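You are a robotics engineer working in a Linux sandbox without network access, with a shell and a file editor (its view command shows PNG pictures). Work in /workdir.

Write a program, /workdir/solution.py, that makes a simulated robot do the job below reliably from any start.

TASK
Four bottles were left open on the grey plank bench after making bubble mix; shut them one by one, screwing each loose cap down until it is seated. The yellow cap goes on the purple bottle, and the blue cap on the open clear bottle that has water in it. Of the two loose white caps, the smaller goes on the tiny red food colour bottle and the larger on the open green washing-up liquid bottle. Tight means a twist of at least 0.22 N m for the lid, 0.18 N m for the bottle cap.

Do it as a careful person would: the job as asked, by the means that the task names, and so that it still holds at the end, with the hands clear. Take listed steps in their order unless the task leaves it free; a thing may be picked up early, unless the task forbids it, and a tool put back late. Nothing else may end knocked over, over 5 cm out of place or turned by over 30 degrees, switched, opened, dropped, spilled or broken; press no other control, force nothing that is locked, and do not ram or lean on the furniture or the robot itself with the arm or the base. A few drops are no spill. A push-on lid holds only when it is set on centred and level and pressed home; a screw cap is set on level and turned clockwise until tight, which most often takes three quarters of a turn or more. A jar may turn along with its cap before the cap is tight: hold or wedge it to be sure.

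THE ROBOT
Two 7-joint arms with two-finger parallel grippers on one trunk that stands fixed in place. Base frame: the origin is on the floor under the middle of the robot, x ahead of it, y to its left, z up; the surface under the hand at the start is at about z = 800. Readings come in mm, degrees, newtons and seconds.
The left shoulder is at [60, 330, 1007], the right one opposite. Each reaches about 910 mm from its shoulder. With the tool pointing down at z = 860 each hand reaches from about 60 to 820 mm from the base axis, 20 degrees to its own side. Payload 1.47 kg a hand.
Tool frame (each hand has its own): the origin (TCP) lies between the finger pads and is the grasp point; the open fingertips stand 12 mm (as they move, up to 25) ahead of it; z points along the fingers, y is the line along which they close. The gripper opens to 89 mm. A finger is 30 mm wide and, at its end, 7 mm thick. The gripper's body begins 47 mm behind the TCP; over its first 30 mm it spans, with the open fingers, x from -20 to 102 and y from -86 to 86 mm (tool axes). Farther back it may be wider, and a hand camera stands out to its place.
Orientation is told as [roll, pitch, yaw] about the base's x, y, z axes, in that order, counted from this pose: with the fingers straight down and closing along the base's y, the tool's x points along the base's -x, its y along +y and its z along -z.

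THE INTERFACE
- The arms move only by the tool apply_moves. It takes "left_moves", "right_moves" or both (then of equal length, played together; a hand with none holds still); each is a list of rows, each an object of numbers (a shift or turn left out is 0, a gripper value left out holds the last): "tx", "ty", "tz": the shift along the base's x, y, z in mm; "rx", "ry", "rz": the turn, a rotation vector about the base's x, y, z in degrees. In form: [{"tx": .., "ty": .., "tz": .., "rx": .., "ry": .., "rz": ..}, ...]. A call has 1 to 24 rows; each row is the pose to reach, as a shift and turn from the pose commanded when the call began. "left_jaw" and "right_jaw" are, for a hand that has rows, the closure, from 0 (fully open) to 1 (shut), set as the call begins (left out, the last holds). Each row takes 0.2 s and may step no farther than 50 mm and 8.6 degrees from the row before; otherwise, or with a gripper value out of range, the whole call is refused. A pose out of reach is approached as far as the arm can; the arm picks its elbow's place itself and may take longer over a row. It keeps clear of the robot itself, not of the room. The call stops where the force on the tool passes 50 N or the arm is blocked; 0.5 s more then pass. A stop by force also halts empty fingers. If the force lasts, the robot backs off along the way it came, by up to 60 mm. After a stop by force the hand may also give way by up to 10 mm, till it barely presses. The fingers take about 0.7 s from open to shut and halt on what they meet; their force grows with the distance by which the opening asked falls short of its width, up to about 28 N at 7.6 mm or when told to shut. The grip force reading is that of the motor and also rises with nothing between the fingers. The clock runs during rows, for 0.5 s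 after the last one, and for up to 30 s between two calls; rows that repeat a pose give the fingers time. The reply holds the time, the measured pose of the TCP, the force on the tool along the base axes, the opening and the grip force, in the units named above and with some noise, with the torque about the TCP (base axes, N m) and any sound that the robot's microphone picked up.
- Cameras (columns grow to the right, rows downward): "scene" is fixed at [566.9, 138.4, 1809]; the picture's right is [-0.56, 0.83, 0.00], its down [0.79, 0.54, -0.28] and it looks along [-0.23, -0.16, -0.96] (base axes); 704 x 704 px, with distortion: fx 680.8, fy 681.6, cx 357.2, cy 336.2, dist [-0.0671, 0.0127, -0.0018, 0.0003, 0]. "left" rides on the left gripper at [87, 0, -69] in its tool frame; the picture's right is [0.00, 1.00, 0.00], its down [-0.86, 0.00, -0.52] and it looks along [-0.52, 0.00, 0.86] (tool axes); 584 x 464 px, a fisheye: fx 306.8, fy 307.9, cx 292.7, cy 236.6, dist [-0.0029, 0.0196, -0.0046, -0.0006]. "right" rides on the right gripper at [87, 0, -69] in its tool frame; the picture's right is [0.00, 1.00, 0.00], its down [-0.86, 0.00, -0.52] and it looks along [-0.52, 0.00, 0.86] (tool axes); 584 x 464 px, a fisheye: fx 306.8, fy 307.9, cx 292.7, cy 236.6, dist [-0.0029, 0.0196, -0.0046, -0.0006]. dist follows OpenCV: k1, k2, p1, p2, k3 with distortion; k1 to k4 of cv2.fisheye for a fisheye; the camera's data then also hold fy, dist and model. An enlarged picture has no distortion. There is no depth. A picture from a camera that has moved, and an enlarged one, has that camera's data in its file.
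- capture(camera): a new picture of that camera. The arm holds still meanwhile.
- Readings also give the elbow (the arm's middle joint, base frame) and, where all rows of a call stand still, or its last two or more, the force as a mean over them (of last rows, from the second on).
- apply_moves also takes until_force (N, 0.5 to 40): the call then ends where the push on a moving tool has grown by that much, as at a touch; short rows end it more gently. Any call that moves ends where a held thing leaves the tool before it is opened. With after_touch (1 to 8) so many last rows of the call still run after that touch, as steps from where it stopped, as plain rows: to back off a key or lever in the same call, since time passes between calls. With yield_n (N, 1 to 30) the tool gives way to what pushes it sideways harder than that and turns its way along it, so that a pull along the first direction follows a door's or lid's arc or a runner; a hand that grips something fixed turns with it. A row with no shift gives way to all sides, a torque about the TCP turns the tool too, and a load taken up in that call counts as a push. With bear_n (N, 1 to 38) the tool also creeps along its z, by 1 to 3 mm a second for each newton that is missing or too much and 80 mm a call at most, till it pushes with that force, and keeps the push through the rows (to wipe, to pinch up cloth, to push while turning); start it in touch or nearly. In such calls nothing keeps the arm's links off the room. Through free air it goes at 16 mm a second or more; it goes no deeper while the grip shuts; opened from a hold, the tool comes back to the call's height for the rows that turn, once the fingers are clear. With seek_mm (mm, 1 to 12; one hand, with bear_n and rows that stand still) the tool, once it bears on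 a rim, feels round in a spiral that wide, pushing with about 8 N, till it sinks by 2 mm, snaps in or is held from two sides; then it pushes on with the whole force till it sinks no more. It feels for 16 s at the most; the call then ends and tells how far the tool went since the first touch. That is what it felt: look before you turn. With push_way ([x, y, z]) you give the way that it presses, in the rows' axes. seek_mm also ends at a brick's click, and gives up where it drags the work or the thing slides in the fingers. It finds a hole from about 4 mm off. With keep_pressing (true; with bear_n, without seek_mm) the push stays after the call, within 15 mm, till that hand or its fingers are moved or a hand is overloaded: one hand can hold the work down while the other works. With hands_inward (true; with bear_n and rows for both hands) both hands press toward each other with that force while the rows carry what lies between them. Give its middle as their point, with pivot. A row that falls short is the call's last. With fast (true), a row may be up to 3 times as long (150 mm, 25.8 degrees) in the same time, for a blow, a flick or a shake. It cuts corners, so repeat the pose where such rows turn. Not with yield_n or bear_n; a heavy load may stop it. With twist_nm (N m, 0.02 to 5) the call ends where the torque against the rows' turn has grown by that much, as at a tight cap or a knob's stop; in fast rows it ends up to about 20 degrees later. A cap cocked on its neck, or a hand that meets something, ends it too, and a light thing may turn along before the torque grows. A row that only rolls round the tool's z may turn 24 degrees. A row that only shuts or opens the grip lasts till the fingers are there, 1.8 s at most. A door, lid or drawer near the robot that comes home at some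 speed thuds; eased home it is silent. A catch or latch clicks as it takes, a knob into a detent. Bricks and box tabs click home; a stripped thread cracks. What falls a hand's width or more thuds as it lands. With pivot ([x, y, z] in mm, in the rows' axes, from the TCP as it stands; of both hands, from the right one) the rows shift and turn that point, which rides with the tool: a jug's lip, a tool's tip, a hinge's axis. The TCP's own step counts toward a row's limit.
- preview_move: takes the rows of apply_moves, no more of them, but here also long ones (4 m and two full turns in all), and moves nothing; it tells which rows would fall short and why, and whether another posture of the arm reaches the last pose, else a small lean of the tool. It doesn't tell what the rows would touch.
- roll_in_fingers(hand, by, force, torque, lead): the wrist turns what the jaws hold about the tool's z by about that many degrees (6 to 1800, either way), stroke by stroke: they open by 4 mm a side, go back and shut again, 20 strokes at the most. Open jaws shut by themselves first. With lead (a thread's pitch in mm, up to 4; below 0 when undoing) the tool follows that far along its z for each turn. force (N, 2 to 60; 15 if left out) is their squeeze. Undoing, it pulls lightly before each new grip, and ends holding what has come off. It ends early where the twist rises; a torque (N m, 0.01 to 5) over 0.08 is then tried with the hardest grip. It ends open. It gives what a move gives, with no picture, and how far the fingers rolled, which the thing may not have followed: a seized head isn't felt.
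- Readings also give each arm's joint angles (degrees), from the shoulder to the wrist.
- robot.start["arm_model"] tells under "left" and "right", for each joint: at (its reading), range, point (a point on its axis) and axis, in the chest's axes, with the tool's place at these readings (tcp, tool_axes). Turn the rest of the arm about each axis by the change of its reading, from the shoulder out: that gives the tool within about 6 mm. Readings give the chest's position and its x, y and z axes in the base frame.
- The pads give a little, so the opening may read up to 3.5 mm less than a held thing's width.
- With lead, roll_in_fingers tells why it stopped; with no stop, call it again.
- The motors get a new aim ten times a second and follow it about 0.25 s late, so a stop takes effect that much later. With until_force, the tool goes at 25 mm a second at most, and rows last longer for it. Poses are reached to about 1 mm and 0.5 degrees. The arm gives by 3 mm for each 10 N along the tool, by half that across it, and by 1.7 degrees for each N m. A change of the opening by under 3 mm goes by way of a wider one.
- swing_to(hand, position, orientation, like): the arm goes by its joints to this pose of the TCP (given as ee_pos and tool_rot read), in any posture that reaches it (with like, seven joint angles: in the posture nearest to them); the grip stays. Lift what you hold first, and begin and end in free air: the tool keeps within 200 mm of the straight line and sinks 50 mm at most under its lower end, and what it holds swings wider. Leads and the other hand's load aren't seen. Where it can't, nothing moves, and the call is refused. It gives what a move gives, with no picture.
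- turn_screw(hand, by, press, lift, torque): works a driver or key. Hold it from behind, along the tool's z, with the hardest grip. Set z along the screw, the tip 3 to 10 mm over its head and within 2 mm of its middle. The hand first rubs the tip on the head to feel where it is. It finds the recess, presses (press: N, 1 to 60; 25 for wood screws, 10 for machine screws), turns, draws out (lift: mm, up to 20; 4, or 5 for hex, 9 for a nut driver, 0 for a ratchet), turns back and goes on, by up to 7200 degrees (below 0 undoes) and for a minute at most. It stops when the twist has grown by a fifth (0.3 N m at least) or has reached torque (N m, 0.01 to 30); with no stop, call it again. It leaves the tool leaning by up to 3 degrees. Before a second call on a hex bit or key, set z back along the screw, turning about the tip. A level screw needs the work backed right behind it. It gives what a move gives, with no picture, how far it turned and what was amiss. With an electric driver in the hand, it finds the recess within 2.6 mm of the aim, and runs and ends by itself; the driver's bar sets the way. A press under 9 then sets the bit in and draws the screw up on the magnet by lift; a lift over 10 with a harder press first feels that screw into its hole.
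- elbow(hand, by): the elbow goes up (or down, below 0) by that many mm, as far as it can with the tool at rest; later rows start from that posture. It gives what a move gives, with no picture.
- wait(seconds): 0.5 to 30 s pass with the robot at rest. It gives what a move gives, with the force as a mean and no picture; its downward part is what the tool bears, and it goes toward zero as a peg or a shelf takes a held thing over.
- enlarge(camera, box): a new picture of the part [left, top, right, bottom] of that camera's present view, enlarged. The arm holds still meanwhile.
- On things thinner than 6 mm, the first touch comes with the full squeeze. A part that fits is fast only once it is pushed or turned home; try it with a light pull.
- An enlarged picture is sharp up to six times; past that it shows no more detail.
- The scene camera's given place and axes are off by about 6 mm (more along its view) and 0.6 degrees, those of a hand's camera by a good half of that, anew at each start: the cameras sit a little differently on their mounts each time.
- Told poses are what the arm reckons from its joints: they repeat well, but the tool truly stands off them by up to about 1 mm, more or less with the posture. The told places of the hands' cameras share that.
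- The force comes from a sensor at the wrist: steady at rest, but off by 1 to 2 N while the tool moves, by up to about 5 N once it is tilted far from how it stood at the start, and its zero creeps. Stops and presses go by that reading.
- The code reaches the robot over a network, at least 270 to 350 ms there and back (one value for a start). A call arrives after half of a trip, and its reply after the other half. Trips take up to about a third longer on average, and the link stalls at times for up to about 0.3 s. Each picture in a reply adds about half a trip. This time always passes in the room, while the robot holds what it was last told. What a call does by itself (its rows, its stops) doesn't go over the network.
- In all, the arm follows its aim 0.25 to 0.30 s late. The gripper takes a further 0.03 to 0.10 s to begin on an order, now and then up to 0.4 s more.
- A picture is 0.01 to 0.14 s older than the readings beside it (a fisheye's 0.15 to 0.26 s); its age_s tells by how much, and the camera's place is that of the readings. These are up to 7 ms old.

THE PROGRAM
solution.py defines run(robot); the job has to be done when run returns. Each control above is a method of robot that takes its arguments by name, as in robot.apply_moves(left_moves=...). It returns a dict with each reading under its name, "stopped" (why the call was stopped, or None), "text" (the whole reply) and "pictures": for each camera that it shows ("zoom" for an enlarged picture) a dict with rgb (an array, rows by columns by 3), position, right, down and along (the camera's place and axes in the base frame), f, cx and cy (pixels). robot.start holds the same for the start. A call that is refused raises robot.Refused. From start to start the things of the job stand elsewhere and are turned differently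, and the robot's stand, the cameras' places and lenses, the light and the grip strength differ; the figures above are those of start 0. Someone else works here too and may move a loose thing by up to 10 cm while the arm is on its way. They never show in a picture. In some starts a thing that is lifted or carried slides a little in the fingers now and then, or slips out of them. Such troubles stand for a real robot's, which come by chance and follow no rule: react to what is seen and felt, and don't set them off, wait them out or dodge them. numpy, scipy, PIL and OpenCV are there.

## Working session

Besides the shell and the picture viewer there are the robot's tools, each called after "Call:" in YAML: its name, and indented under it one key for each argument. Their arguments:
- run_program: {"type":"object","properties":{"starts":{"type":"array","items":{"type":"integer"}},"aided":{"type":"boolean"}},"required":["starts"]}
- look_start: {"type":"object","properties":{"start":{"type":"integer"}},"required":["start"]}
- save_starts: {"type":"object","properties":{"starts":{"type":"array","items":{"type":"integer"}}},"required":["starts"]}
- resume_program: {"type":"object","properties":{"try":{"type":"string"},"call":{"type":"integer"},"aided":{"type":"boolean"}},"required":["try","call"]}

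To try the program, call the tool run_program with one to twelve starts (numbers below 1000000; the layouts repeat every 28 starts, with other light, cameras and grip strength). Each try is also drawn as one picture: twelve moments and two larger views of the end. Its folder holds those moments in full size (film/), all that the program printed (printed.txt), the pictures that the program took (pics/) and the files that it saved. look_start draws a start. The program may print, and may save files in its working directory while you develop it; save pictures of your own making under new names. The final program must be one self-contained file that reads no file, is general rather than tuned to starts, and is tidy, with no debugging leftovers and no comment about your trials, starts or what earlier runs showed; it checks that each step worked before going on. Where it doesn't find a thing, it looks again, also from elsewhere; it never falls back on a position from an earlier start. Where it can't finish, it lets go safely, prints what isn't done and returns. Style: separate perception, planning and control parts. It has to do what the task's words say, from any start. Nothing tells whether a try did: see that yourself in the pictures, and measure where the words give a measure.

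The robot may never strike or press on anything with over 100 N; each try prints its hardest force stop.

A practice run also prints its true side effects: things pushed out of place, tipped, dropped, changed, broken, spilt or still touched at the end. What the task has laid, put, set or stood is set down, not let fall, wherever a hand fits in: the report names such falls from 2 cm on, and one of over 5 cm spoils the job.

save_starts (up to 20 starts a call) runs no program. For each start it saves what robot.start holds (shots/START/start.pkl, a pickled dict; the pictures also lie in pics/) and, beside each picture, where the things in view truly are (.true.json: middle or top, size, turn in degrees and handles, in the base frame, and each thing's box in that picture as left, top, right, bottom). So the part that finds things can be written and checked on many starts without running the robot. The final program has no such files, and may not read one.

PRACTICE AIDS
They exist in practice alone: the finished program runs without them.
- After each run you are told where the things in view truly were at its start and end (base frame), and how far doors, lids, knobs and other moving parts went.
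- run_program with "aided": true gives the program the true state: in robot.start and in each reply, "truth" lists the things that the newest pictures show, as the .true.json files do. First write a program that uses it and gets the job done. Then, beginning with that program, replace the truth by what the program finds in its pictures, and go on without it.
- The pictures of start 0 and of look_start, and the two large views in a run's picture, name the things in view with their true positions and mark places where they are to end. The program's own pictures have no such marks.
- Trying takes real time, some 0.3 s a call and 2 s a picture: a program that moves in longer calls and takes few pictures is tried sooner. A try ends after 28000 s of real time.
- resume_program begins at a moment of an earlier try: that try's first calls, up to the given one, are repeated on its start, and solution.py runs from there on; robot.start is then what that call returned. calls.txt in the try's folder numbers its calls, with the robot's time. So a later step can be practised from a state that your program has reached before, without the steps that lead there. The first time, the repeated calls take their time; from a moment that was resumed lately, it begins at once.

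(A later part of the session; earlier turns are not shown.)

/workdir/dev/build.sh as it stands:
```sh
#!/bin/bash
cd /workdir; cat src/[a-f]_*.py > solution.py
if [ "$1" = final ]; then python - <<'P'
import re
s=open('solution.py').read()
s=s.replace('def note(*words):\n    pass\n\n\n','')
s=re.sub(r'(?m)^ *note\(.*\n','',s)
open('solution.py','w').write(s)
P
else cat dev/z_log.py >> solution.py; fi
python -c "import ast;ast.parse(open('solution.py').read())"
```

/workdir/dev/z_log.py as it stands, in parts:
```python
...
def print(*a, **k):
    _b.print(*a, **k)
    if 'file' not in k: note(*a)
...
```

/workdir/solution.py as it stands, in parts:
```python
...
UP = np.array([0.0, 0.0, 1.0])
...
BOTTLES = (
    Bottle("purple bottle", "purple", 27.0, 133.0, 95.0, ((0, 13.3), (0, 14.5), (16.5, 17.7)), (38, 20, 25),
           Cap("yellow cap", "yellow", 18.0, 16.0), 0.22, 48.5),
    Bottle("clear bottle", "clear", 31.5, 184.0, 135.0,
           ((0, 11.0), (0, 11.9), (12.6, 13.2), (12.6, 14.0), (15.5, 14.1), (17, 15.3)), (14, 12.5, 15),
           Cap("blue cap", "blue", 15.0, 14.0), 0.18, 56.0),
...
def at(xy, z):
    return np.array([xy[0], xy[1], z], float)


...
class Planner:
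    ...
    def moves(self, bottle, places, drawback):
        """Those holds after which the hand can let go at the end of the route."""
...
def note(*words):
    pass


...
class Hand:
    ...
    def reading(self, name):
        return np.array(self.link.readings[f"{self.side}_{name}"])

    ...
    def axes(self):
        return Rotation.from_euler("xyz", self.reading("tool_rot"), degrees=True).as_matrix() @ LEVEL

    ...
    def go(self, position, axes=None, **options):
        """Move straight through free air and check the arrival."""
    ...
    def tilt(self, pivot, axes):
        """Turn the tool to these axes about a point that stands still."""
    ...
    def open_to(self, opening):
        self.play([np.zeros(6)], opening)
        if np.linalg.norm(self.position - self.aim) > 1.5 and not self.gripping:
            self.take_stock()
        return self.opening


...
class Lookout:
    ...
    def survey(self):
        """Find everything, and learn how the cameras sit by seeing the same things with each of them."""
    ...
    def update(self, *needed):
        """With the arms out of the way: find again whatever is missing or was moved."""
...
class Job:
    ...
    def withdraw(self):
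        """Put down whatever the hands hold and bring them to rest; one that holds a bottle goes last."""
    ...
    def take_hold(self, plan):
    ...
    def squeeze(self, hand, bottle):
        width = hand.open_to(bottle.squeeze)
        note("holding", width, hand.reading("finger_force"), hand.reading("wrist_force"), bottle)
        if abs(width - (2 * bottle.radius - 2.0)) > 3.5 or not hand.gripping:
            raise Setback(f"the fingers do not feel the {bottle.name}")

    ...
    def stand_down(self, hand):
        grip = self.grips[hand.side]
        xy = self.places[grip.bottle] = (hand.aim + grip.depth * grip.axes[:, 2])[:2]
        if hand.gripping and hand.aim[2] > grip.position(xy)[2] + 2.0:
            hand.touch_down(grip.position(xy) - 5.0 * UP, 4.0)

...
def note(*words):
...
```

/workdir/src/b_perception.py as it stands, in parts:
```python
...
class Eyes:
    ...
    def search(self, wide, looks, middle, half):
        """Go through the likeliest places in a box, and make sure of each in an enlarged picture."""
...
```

```bash
cd /workdir && cat > dev/t46.py <<'E'
import glob,re,numpy as np
from collections import defaultdict
R=defaultdict(list)
for f in sorted(glob.glob('runs/02[1-7]_*/log.txt')+glob.glob('runs/03*_*/log.txt')):
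    hold=None; n=0
    for l in open(f):
        if ' holding ' in l:
            m=re.search(r'holding (\S+) (\S+) .*<(\w+) \[(.*?)\] y(\S+)',l)
            if m: hold=(float(m[1]),float(m[2]),m[3],np.array(m[4].split(),float),float(m[5])); t0=int(re.search(r'(\d+)s\]',l)[1])
        if ' carry ' in l and hold: c=l
        if ' stood ' in l and hold:
            m=re.search(r'<(\w+) \[(.*?)\] y(\S+)',c)
            if not m: continue
            p=np.array(m[2].split(),float)
            R[hold[2]].append((f[5:18],hold[1],p[2]-hold[3][2],round(np.linalg.norm((p-hold[3])[:2])),(float(m[3])-hold[4]+180)%360-180))
for k,v in R.items():
    print(k,len(v),'lift',sorted(int(x[2]) for x in v))
print(*sorted(R['gre'],key=lambda x:x[2]),sep='\n')
E
python dev/t46.py
```

```text
pur 8 lift [8, 9, 9, 10, 10, 10, 10, 11]
cle 39 lift [0, 0, 0, 0, 0, 6, 9, 9, 9, 9, 9, 9, 10, 10, 10, 10, 10, 10, 10, 10, 10, 10, 10, 10, 10, 10, 10, 10, 10, 10, 10, 10, 10, 10, 10, 11, 11, 11, 11]
red 23 lift [6, 9, 9, 9, 9, 9, 10, 10, 10, 10, 10, 10, 10, 10, 10, 10, 11, 11, 11, 11, 11, 11, 11]
gre 67 lift [0, 0, 1, 1, 1, 1, 1, 1, 1, 1, 6, 7, 8, 8, 9, 9, 9, 9, 9, 9, 9, 9, 10, 10, 10, 10, 10, 10, 10, 10, 10, 10, 10, 10, 10, 10, 10, 10, 10, 10, 10, 10, 10, 10, 10, 10, 10, 10, 10, 10, 10, 11, 11, 11, 11, 11, 11, 11, 11, 11, 11, 11, 11, 11, 11, 11, 11]
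('025_start6/lo', 16.8, np.float64(0.0), 170, 8.0)
('030_start37/l', 11.5, np.float64(0.0), 65, -14.0)
('022_start3/lo', 17.1, np.float64(1.0), 272, -4.0)
('022_start6/lo', 16.4, np.float64(1.0), 174, 0.0)
('024_start13/l', 12.7, np.float64(1.0), 86, -2.0)
('027_start40/l', 14.0, np.float64(1.0), 278, 1.0)
('027_start43/l', 14.1, np.float64(1.0), 65, 13.0)
('030_start56/l', 12.4, np.float64(1.0), 147, 11.0)
('033_start1014', 14.5, np.float64(1.0), 164, 6.0)
('033_start1014', 14.2, np.float64(1.0), 156, 16.0)
('022_start24/l', 8.0, np.float64(6.0), 185, -1.0)
('025_start6/lo', 17.0, np.float64(7.0), 175, -2.0)
('027_start43/l', 16.3, np.float64(8.0), 78, 3.0)
('031_start63/l', 10.2, np.float64(8.0), 150, 0.0)
('022_start3/lo', 16.5, np.float64(9.0), 276, 0.0)
('024_start19/l', 11.5, np.float64(9.0), 180, 0.0)
('025_start1/lo', 16.7, np.float64(9.0), 167, -3.0)
('025_start5/lo', 9.5, np.float64(9.0), 150, 0.0)
('030_start61/l', 11.9, np.float64(9.0), 151, 0.0)
('031_start60/l', 9.5, np.float64(9.0), 112, 0.0)
('031_start62/l', 14.3, np.float64(9.0), 157, 0.0)
('031_start65/l', 8.8, np.float64(9.0), 80, 0.0)
('022_start24/l', 9.0, np.float64(10.0), 181, 0.0)
('024_start13/l', 14.4, np.float64(10.0), 126, 0.0)
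('024_start17/l', 16.6, np.float64(10.0), 71, 0.0)
('024_start26/l', 11.1, np.float64(10.0), 101, 0.0)
('025_start1/lo', 16.5, np.float64(10.0), 166, 0.0)
('025_start13/l', 11.5, np.float64(10.0), 102, 1.0)
('025_start13/l', 14.2, np.float64(10.0), 104, 1.0)
('025_start2/lo', 11.6, np.float64(10.0), 23, 0.0)
('025_start27/l', 21.5, np.float64(10.0), 70, 0.0)
('025_start5/lo', 9.2, np.float64(10.0), 154, 0.0)
('025_start7/lo', 13.9, np.float64(10.0), 154, 0.0)
('025_start7/lo', 14.7, np.float64(10.0), 152, 0.0)
('027_start28/l', 16.3, np.float64(10.0), 155, 0.0)
('027_start28/l', 16.9, np.float64(10.0), 152, 0.0)
('027_start31/l', 16.9, np.float64(10.0), 151, 0.0)
('027_start31/l', 16.8, np.float64(10.0), 151, 0.0)
('027_start32/l', 8.9, np.float64(10.0), 112, 0.0)
('027_start37/l', 11.1, np.float64(10.0), 70, 0.0)
('027_start40/l', 12.0, np.float64(10.0), 283, 0.0)
('027_start42/l', 16.3, np.float64(10.0), 151, 0.0)
('030_start30/l', 15.5, np.float64(10.0), 55, 0.0)
('030_start30/l', 15.1, np.float64(10.0), 78, 0.0)
('030_start37/l', 11.6, np.float64(10.0), 70, 0.0)
('030_start55/l', 14.1, np.float64(10.0), 71, 0.0)
('030_start56/l', 13.0, np.float64(10.0), 147, 0.0)
('030_start69/l', 11.8, np.float64(10.0), 101, 0.0)
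('030_start87/l', 8.6, np.float64(10.0), 150, 0.0)
('031_start62/l', 13.8, np.float64(10.0), 156, 0.0)
('031_start65/l', 10.3, np.float64(10.0), 80, 0.0)
('024_start13/l', 12.2, np.float64(11.0), 136, 0.0)
('024_start17/l', 13.7, np.float64(11.0), 76, 0.0)
('024_start17/l', 16.5, np.float64(11.0), 72, 0.0)
('024_start19/l', 14.5, np.float64(11.0), 178, 0.0)
('024_start26/l', 11.5, np.float64(11.0), 102, 0.0)
('025_start27/l', 20.7, np.float64(11.0), 68, 0.0)
('027_start32/l', 11.8, np.float64(11.0), 112, 0.0)
('027_start42/l', 13.6, np.float64(11.0), 151, 0.0)
('030_start30/l', 15.7, np.float64(11.0), 35, 0.0)
('030_start30/l', 15.0, np.float64(11.0), 37, 0.0)
('030_start55/l', 14.7, np.float64(11.0), 72, 0.0)
('030_start61/l', 8.7, np.float64(11.0), 152, 0.0)
('030_start69/l', 11.2, np.float64(11.0), 104, 0.0)
('030_start87/l', 13.0, np.float64(11.0), 150, -1.0)
('031_start60/l', 11.7, np.float64(11.0), 112, -1.0)
('031_start63/l', 10.1, np.float64(11.0), 152, 0.0)
```

```bash
cd /workdir && cat > dev/x_weigh.py <<'E'
def run(robot):
    job = Job(robot)
    job.withdraw(); job.lookout.survey(); job.lookout.update()
    for bottle in (BOTTLES[3], BOTTLES[1], BOTTLES[0], BOTTLES[2]):
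        plan = next(job.planner.moves(bottle, job.places, lambda h, g: 0.0))
        hand = job.take_hold(plan)
        F = lambda w: note(w, bottle.name, hand.reading('wrist_force'), hand.torque * 100, hand.position, bottle)
        F('held')
        hand.go(hand.aim + 10 * UP, step=14.0, settle=0); F('lifted')
        hand.go(hand.aim, settle=1); F('still')
        d = plan.grip.axes[:, 2] * [1, 1, 0]
        for s in (-15, 15, -15, 15):
            hand.go(hand.aim + s * d, step=14.0, settle=0); F('moved')
        if bottle == BOTTLES[0]:
            hand.tilt(at(job.places[bottle], 850), Rotation.from_rotvec([0, 0, 20], degrees=True).as_matrix() @ hand.aim_axes)
            hand.go(hand.aim - 10 * UP); hand.open_to(75)
            hand.tilt(at(job.places[bottle], 850), plan.grip.axes); job.squeeze(hand, bottle)
            hand.go(hand.aim + 10 * UP)
            hand.tilt(at(job.places[bottle], 850), Rotation.from_rotvec([0, 0, 20], degrees=True).as_matrix() @ hand.aim_axes)
            hand.go(hand.aim - 10 * UP); hand.open_to(75)
            hand.tilt(at(job.places[bottle], 850), plan.grip.axes)
        job.stand_down(hand); F('down')
        hand.open_to(2 * bottle.radius + 8); F('open')
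        job.withdraw(); job.lookout.update()
E
dev/build.sh && cat dev/x_weigh.py >> solution.py
```

```text
(no output)
```

Call:
run_program:
  starts: [8,10]
  aided: true

```text
start 8: the program ran to its end; ended at 198 s after 125 calls; force stops 0; side effects: none; picture: runs/034_start8/film.png
truly, at the start (base frame, mm): food colour bottle middle [660.0, 146.0, 836.0], turned 63.0 degrees; washing-up liquid bottle middle [638.0, 53.0, 881.0], turned 78.0 degrees; empty plastic bottle middle [640.0, -96.0, 892.0], turned -124.0 degrees; bubble mix bottle middle [635.0, -243.0, 866.0], turned -112.0 degrees; lid middle [440.0, 200.0, 808.0], turned -90.0 degrees; lid middle [440.0, 60.0, 808.0], turned -90.0 degrees; bottle cap middle [440.0, -230.0, 807.0], turned -90.0 degrees; lid middle [440.0, -90.0, 808.0], turned -90.0 degrees
truly, at the end (base frame, mm): food colour bottle middle [661.0, 145.0, 836.0], turned 63.0 degrees; washing-up liquid bottle middle [640.0, 53.0, 881.0], turned 77.0 degrees; empty plastic bottle middle [640.0, -98.0, 892.0], turned -124.0 degrees; bubble mix bottle middle [635.0, -244.0, 866.0], turned -71.0 degrees; bottle cap middle [440.0, -230.0, 807.0], turned -90.0 degrees; lid middle [440.0, 200.0, 808.0], turned -90.0 degrees; sponge middle [660.0, -550.0, 816.0]
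truly, parts that move: air pump dial turns from 0 (shut) to 90 (open) degrees: 0 at the start, 0 to 0 on the way, 0 at the end

start 10: the program ran to its end; ended at 200 s after 126 calls; force stops 0; side effects: none; picture: runs/034_start10/film.png
truly, at the start (base frame, mm): food colour bottle middle [614.0, 266.0, 836.0], turned 77.0 degrees; washing-up liquid bottle middle [612.0, 119.0, 881.0], turned 51.0 degrees; empty plastic bottle middle [658.0, -70.0, 892.0], turned -38.0 degrees; bubble mix bottle middle [599.0, -224.0, 866.0], turned -116.0 degrees; lid middle [390.0, -90.0, 808.0], turned -90.0 degrees; bottle cap middle [390.0, -230.0, 807.0], turned -90.0 degrees; lid middle [390.0, 60.0, 808.0], turned -90.0 degrees; lid middle [390.0, 200.0, 808.0], turned -90.0 degrees
truly, at the end (base frame, mm): food colour bottle middle [614.0, 265.0, 836.0], turned 76.0 degrees; washing-up liquid bottle middle [612.0, 120.0, 881.0], turned 52.0 degrees; empty plastic bottle middle [659.0, -71.0, 892.0], turned -38.0 degrees; bubble mix bottle middle [598.0, -225.0, 866.0], turned -76.0 degrees; bottle cap middle [390.0, -230.0, 807.0], turned -90.0 degrees; bottle base middle [605.0, 500.0, 812.0], turned -80.0 degrees; sponge middle [610.0, -550.0, 816.0]; lid middle [390.0, 200.0, 808.0], turned -90.0 degrees; bottomless bottle middle [725.0, 400.0, 880.0], turned -60.0 degrees
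truly, parts that move: air pump dial turns from 0 (shut) to 90 (open) degrees: 0 at the start, 0 to 0 on the way, 0 at the end
```

```bash
cd /workdir && cp dev/final_032.py solution.py; for d in runs/034_*; do echo == $d; grep 'held\|lifted\|still\|moved\|down\|open' $d/log.txt | cut -c1-170; done
```

```text
== runs/034_start10
[36 58s] held green bottle [ 0.5 0.3 -2.3] [ 27. -21.  3.] [606.4 113.9 848.5] <gre [612. 119. 881.] y52.0 t0>
[37 60s] lifted green bottle [ 0.6 0.2 -5. ] [ 29. -21.  6.] [605.9 113.9 857.2] <gre [611. 120. 891.] y52.0 t0>
[38 61s] still green bottle [ 0.6 0.2 -5. ] [ 29. -20.  5.] [606.2 113.9 857.6] <gre [611. 120. 891.] y52.0 t0>
[39 62s] moved green bottle [ 0.5 0.3 -4.9] [ 27. -19.  4.] [597.7 102.1 858.1] <gre [603. 108. 891.] y52.0 t0>
[40 64s] moved green bottle [ 0.4 0.3 -5. ] [ 29. -20.  2.] [606.6 114. 857.7] <gre [612. 120. 891.] y52.0 t0>
[41 65s] moved green bottle [ 0.5 0.2 -5. ] [ 29. -20.  5.] [597.6 101.7 858.5] <gre [603. 107. 891.] y52.0 t0>
[42 66s] moved green bottle [ 0.7 0.2 -4.9] [ 27. -18.  6.] [606.2 114. 857.9] <gre [611. 120. 891.] y52.0 t0>
[43 68s] down green bottle [ 0.6 0.3 -3. ] [ 31. -22.  4.] [606.9 114.2 848.2] <gre [612. 120. 882.] y52.0 t0>
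[44 70s] open green bottle [ 0.6 0.3 -2.5] [ 27. -18.  4.] [606.6 113.5 848.4] <gre [612. 120. 881.] y52.0 t0>
[59 95s] held clear bottle [0. 0.1 0.2] [-2. 5. 0.] [652.4 -68.8 848.4] <cle [658. -71. 892.] y-38.0 t0>
[60 96s] lifted clear bottle [ 0.1 -0.1 -3. ] [0. 2. 0.] [652.6 -68.3 858.6] <cle [658. -71. 902.] y-38.0 t0>
[61 97s] still clear bottle [ 0.3 -0.1 -3. ] [ 0. 3. -1.] [652.4 -68.7 858.1] <cle [659. -71. 902.] y-38.0 t0>
[62 99s] moved clear bottle [ 0.4 -0.2 -3. ] [ 0. 3. -1.] [638.5 -64.6 858.4] <cle [645. -67. 902.] y-38.0 t0>
[63 100s] moved clear bottle [ 0.1 0. -2.9] [ 0. 2. -2.] [652.7 -68.2 858.3] <cle [659. -71. 902.] y-38.0 t0>
[64 101s] moved clear bottle [ 0.2 -0.2 -2.7] [2. 7. 1.] [638.8 -65.1 858.6] <cle [645. -67. 902.] y-38.0 t0>
[65 103s] moved clear bottle [ 0.2 -0.1 -2.8] [ 0. 5. -1.] [652.4 -68.7 858.1] <cle [658. -71. 902.] y-38.0 t0>
[66 104s] down clear bottle [ 1. -0.2 -0.5] [-2. 3. 0.] [653.1 -69.1 848.3] <cle [659. -71. 892.] y-38.0 t0>
[67 106s] open clear bottle [0.2 0. 0.3] [ 0. 3. -2.] [653.1 -69.1 848.3] <cle [659. -71. 892.] y-38.0 t0>
[82 132s] held purple bottle [ 0.3 -0.2 2.4] [ 3. -1. -2.] [ 593.4 -221.2 848.6] <pur [ 599. -225.  866.] y-116.0 t0>
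[83 133s] lifted purple bottle [ 0.4 -0.3 -2.3] [-2. -4. 0.] [ 593.5 -221.  857.2] <pur [ 599. -224.  875.] y-116.0 t0>
[84 134s] still purple bottle [ 0.4 -0.4 -2.1] [ 0. -3. 1.] [ 593.4 -221.1 858. ] <pur [ 599. -225.  876.] y-116.0 t0>
[85 136s] moved purple bottle [ 0.8 -0.1 -1.9] [ 0. 2. -5.] [ 580.8 -214.7 858.6] <pur [ 586. -218.  876.] y-116.0 t0>
[86 137s] moved purple bottle [ 0.3 -0.1 -2. ] [-2. 0. -2.] [ 593.6 -221.  858. ] <pur [ 599. -224.  876.] y-116.0 t0>
[87 138s] moved purple bottle [ 0.2 -0.1 -1.9] [-1. 0. -1.] [ 580.9 -213.8 857.7] <pur [ 586. -217.  875.] y-116.0 t0>
[88 140s] moved purple bottle [ 0.5 -0.3 -2.3] [-2. -4. -2.] [ 593.3 -220.9 858.2] <pur [ 599. -224.  876.] y-116.0 t0>
[98 155s] down purple bottle [ 0.4 -0.3 0.1] [1. 1. 0.] [ 593.8 -221.1 848.8] <pur [ 598. -225.  866.] y-76.0 t0>
[99 156s] open purple bottle [ 0.3 -0.2 -0.1] [-2. -2. 0.] [ 593.6 -221.3 848.8] <pur [ 598. -225.  866.] y-76.0 t0>
[113 180s] held red bottle [ 0.1 -0.3 0.3] [1. 2. 2.] [603.2 271.3 840.2] <red [613. 265. 837.] y76.0 t0>
[114 181s] lifted red bottle [ 0.3 -0.1 -0.2] [-1. -1. -2.] [603. 271. 850.3] <red [613. 265. 846.] y76.0 t0>
[115 182s] still red bottle [ 0.2 0.1 -0.1] [-1. 0. -3.] [602.9 271.2 850. ] <red [613. 265. 846.] y76.0 t0>
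[116 184s] moved red bottle [ 0.5 -0.4 -0.4] [-1. -2. 2.] [590.5 278.5 850.2] <red [601. 272. 847.] y76.0 t0>
[117 185s] moved red bottle [ 0.4 -0.1 -0.2] [-1. 0. -2.] [603.4 271. 849.8] <red [614. 265. 846.] y76.0 t0>
[118 186s] moved red bottle [ 0.3 -0.3 -0.1] [0. 1. 1.] [590.4 278.5 850.3] <red [601. 272. 847.] y76.0 t0>
[119 188s] moved red bottle [ 0.5 -0.3 0.1] [2. 4. 0.] [603.7 271.4 850. ] <red [614. 265. 846.] y76.0 t0>
[120 190s] down red bottle [ 0.3 -0.1 0.4] [0. 0. 0.] [603.6 271.4 840.1] <red [614. 265. 837.] y76.0 t0>
[121 191s] open red bottle [0.3 0. 0.3] [ 1. 3. -2.] [603.5 271.4 840.1] <red [614. 265. 836.] y76.0 t0>
== runs/034_start8
[36 59s] held green bottle [-3.1 0.7 -3.9] [ 14. -67. -21.] [630.1 49.2 848.8] <gre [638.  52. 881.] y77.0 t0>
[37 60s] lifted green bottle [-3.  0.3 -6.5] [ 14. -65. -21.] [629.9 48.9 857.2] <gre [638.  52. 890.] y77.0 t0>
[38 61s] still green bottle [-2.9 0.4 -6.5] [ 13. -64. -21.] [630.4 48.9 858.3] <gre [639.  52. 891.] y77.0 t0>
[39 62s] moved green bottle [-3.  0.1 -6.6] [ 16. -68. -19.] [616.9 44.6 858.8] <gre [625.  48. 891.] y77.0 t0>
[40 64s] moved green bottle [-3.1 0.4 -6.8] [ 14. -69. -21.] [630.2 48.7 857.9] <gre [639.  52. 890.] y77.0 t0>
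[41 65s] moved green bottle [-2.9 0.2 -6.2] [ 14. -61. -18.] [616.6 44.9 858.1] <gre [625.  48. 891.] y77.0 t0>
[42 66s] moved green bottle [-3.2 0.2 -6.5] [ 15. -67. -21.] [630.6 48.7 858.3] <gre [639.  52. 891.] y77.0 t0>
[43 68s] down green bottle [-2.8 0.4 -4.8] [ 16. -68. -22.] [631.5 49.6 849. ] <gre [640.  53. 881.] y77.0 t0>
[44 70s] open green bottle [-3.  0.4 -4.4] [ 15. -69. -22.] [630.6 49.4 849. ] <gre [640.  53. 881.] y77.0 t0>
[59 95s] held clear bottle [ 0.5 -0.2 0.2] [ 3. 2. -4.] [632.9 -93.9 847.9] <cle [640. -97. 892.] y-124.0 t0>
[60 96s] lifted clear bottle [ 0.2 -0.1 -3.6] [-3. 0. -1.] [632.8 -93.4 856. ] <cle [640. -96. 900.] y-124.0 t0>
[61 98s] still clear bottle [ 0.4 -0.5 -3.1] [-1. 6. 2.] [632.6 -93.5 857.9] <cle [640. -96. 902.] y-124.0 t0>
[62 99s] moved clear bottle [ 0.6 -0.5 -3.4] [-2. 2. 2.] [618.5 -89.7 858.3] <cle [626. -92. 902.] y-124.0 t0>
[63 100s] moved clear bottle [ 0.9 -0.3 -3.3] [-3. 6. -2.] [633.4 -93.6 857.7] <cle [641. -96. 902.] y-124.0 t0>
[64 102s] moved clear bottle [ 0.5 -0.1 -3.3] [-3. 3. -3.] [619. -89.7 858.3] <cle [626. -93. 902.] y-124.0 t0>
[65 103s] moved clear bottle [ 0.5 -0.2 -3.3] [-4. 3. -2.] [632.7 -94. 857.2] <cle [640. -97. 901.] y-124.0 t0>
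[66 105s] down clear bottle [ 0.6 -0.6 -0.6] [ 0. 0. -1.] [633.3 -95.1 847.9] <cle [641. -98. 892.] y-124.0 t0>
[67 106s] open clear bottle [ 0.7 -0.5 -0.1] [-2. 3. 2.] [633.1 -94.2 848.3] <cle [640. -98. 892.] y-124.0 t0>
[81 130s] held purple bottle [-3.4 -0.2 -4.6] [ 34. -67. -25.] [ 627.6 -247.3 847.6] <pur [ 635. -243.  867.] y-111.0 t0>
[82 131s] lifted purple bottle [-3. -0.4 -6.7] [ 33. -67. -20.] [ 627.6 -247.5 857.6] <pur [ 635. -243.  876.] y-111.0 t0>
[83 132s] still purple bottle [-3.1 -0.2 -6.5] [ 30. -65. -24.] [ 627.6 -247.5 858.1] <pur [ 635. -243.  877.] y-111.0 t0>
[84 134s] moved purple bottle [-3.3 -0.6 -6.3] [ 31. -62. -19.] [ 615.5 -255.2 858.2] <pur [ 623. -251.  877.] y-111.0 t0>
[85 135s] moved purple bottle [-3.3 -0.4 -6.2] [ 29. -62. -21.] [ 627.6 -247.3 858.3] <pur [ 635. -243.  877.] y-111.0 t0>
[86 136s] moved purple bottle [-3.3 -0.1 -6.4] [ 30. -66. -24.] [ 615.4 -254.4 858.7] <pur [ 623. -250.  877.] y-111.0 t0>
[87 138s] moved purple bottle [-2.8 -0.2 -6.1] [ 27. -63. -23.] [ 628.2 -247.  858.1] <pur [ 636. -242.  877.] y-111.0 t0>
[97 153s] down purple bottle [-3.2 -0.4 -4.5] [ 31. -65. -21.] [ 627.5 -247.7 847.9] <pur [ 635. -244.  866.] y-71.0 t0>
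[98 154s] open purple bottle [-3. -0.4 -4.6] [ 32. -68. -20.] [ 627.6 -247.7 848.2] <pur [ 635. -244.  866.] y-71.0 t0>
[112 178s] held red bottle [ 0.4 -0.5 3.1] [-1. 10. -1.] [649.5 152.9 840.5] <red [660. 145. 836.] y63.0 t0>
[113 179s] lifted red bottle [ 0.2 -0.6 -0.1] [-1. 4. 3.] [649.1 153.3 849. ] <red [659. 145. 845.] y63.0 t0>
[114 180s] still red bottle [ 0.5 -0.2 0. ] [-2. 7. -4.] [649.1 153.2 849.9] <red [659. 145. 846.] y63.0 t0>
[115 181s] moved red bottle [ 0.6 -0.2 0. ] [-3. 7. -5.] [637.6 162.1 850. ] <red [648. 154. 846.] y63.0 t0>
[116 183s] moved red bottle [ 0.3 -0.2 -0.2] [-4. 3. -2.] [649.1 152.9 849.7] <red [659. 145. 846.] y63.0 t0>
[117 184s] moved red bottle [ 0.2 -0.2 0. ] [-1. 5. -2.] [637.5 162.3 849.9] <red [648. 154. 846.] y63.0 t0>
[118 185s] moved red bottle [ 0.5 -0.3 -0.1] [-2. 6. -4.] [648.8 153.4 849.9] <red [659. 145. 846.] y63.0 t0>
[119 187s] down red bottle [ 0.6 -0.4 0.4] [-3. 5. -3.] [650.6 153.1 840.5] <red [661. 145. 837.] y63.0 t0>
[120 188s] open red bottle [ 0.5 -0.4 0.2] [-2. 6. -2.] [649.7 153. 840.7] <red [661. 145. 836.] y63.0 t0>
```

```bash
cd /workdir && ls && wc -l solution.py src/*.py && cat dev/build.sh && grep -n "def tighten" -A75 src/f_job.py
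```

```text
dev
pics
runs
shots
solution.py
src
start0
  1806 solution.py
   106 src/a_common.py
   377 src/b_perception.py
   603 src/c_planning.py
   178 src/d_motion.py
   165 src/e_lookout.py
   404 src/f_job.py
  3639 total
#!/bin/bash
cd /workdir; cat src/[a-f]_*.py > solution.py
if [ "$1" = final ]; then python - <<'P'
import re
s=open('solution.py').read()
s=s.replace('def note(*words):\n    pass\n\n\n','')
s=re.sub(r'(?m)^ *note\(.*\n','',s)
open('solution.py','w').write(s)
P
else cat dev/z_log.py >> solution.py; fi
python -c "import ast;ast.parse(open('solution.py').read())"
278:    def tighten(self, hand, bottle, seat):
279-        """Turn the cap stroke by stroke, and in small steps once it resists, until it is tight; returns the twist."""
280-        first, last = seat.stroke
281-        twist, strained, resists, zero = 0.0, 0.0, False, None
282-        while twist < (goal := bottle.tight + np.interp(strained, *TWIST_MARGINS)):
283-            if self.turned[bottle] > 1100.0 or strained > 45.0:
284-                raise Setback(f"the {bottle.cap.name} does not get tight")
285-            if zero is not None and hand.heading - last < 6.0:
286-                self.regrip(hand, bottle, seat, first)
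287-                zero = None
288-            if zero is None:
289-                zero = hand.torque[2]
290-                self.close_on(hand, bottle.cap)
291-                note("regrip", hand.opening, hand.reading("wrist_force"), zero)
292-            before = hand.heading
293-            if resists:
294-                step = float(np.clip((goal - twist) / 0.04, 2.0, 6.0))
295-                hand.shift(np.zeros(3), -step * UP)
296-                strained += step
297-            elif self.turned[bottle] < 90.0:
298-                resists = hand.shift(np.zeros(3), (last - before) * UP, settle=0, twist_nm=0.08, bear_n=4.0)
299-            else:
300-                sink = PITCH * (last - before) / 360.0
301-                resists = hand.shift(sink * UP, (last - before) * UP, settle=0, twist_nm=0.08)
302-            self.turned[bottle] += before - hand.heading
303-            twist = max(twist, hand.torque[2] - zero)
304-            resists = resists or twist > 0.06
305-            note("turn", round(self.turned[bottle]), round(twist, 2), bool(resists), round(hand.position[2] - bottle.top, 1), hand.reading("wrist_force"), round(self.hands[other(hand.side)].torque[2], 2), bottle.cap, bottle)
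306-        return twist
307-
308-    def take_off(self, hand, bottle, seat):
309-        """Unscrew a cap and lift it off its neck."""
310-        span = seat.stroke[0] - seat.stroke[1]
311-        while self.turned[bottle] > -90.0:
312-            self.regrip(hand, bottle, seat, seat.stroke[1])
313-            self.close_on(hand, bottle.cap)
314-            hand.shift(PITCH * span / 360.0 * UP, span * UP)
315-            self.turned[bottle] -= span
316-            note("undo", round(self.turned[bottle]), hand.reading("wrist_force"), bottle.cap, bottle)
317-        self.turned[bottle] = 0.0
318-        if hand.shift(20.0 * UP, step=5.0, until_force=6.0):
319-            raise Setback(f"the {bottle.cap.name} does not come off")
320-        del self.lookout.capped[bottle]
321-        self.lookout.carried = bottle.cap
322-
323-    # ---- the order of the work ---------------------------------------------------------
324-
325-    def advance(self, bottle):
326-        """Take the next step toward shutting a bottle."""
327-        self.lookout.update(bottle.cap)
328-        for thing in self.lookout.missing():
329-            if thing in (bottle, bottle.cap):
330-                raise Setback(f"the {thing.name} is not found")
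331-        plan = self.planner.next_step(bottle, self.places)
332-        if isinstance(plan, TipPlan):
333-            note("PLAN tip", bottle.cap.name, plan.pick.side, round(plan.pick.heading), plan.spot, round(plan.heading), self.planner.overturned[bottle.cap])
334-            return self.right(bottle.cap, plan)
335-        if isinstance(plan, SetPlan):
336-            note("PLAN set", bottle.name, plan.seat.side, round(plan.pick.heading), round(plan.seat.heading), np.array(plan.seat.stroke))
337-            return self.set_on(bottle, plan)
338-        if plan and bottle in self.lookout.capped:
339-            note("PLAN screw", bottle.name, plan.holder, plan.grip.heading, np.array(plan.route).ravel(), np.array(plan.sequel.stroke))
340-            return self.screw_down(bottle, plan)
341-        plan = plan or self.planner.making_room(bottle, self.places)
342-        if plan is None:
343-            raise Setback(f"there is no room to work on the {bottle.name}")
344-        note("PLAN room", plan.grip.bottle.name, plan.holder, plan.grip.heading, np.array(plan.route).ravel())
345-        return self.move_bottle(plan)
346-
347-    def unshut(self):
348-        return [bottle for bottle in BOTTLES if self.lookout.capped.get(bottle) != SEATED_RISE]
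349-
350-    def strays(self, by):
351-        """The bottles that are not known to stand this near to where they belong, the one moved last first."""
352-        return [thing for thing, home in reversed(self.homes.items())
353-                if thing in BOTTLES and np.linalg.norm(self.places.get(thing, np.inf) - home) > by]
```

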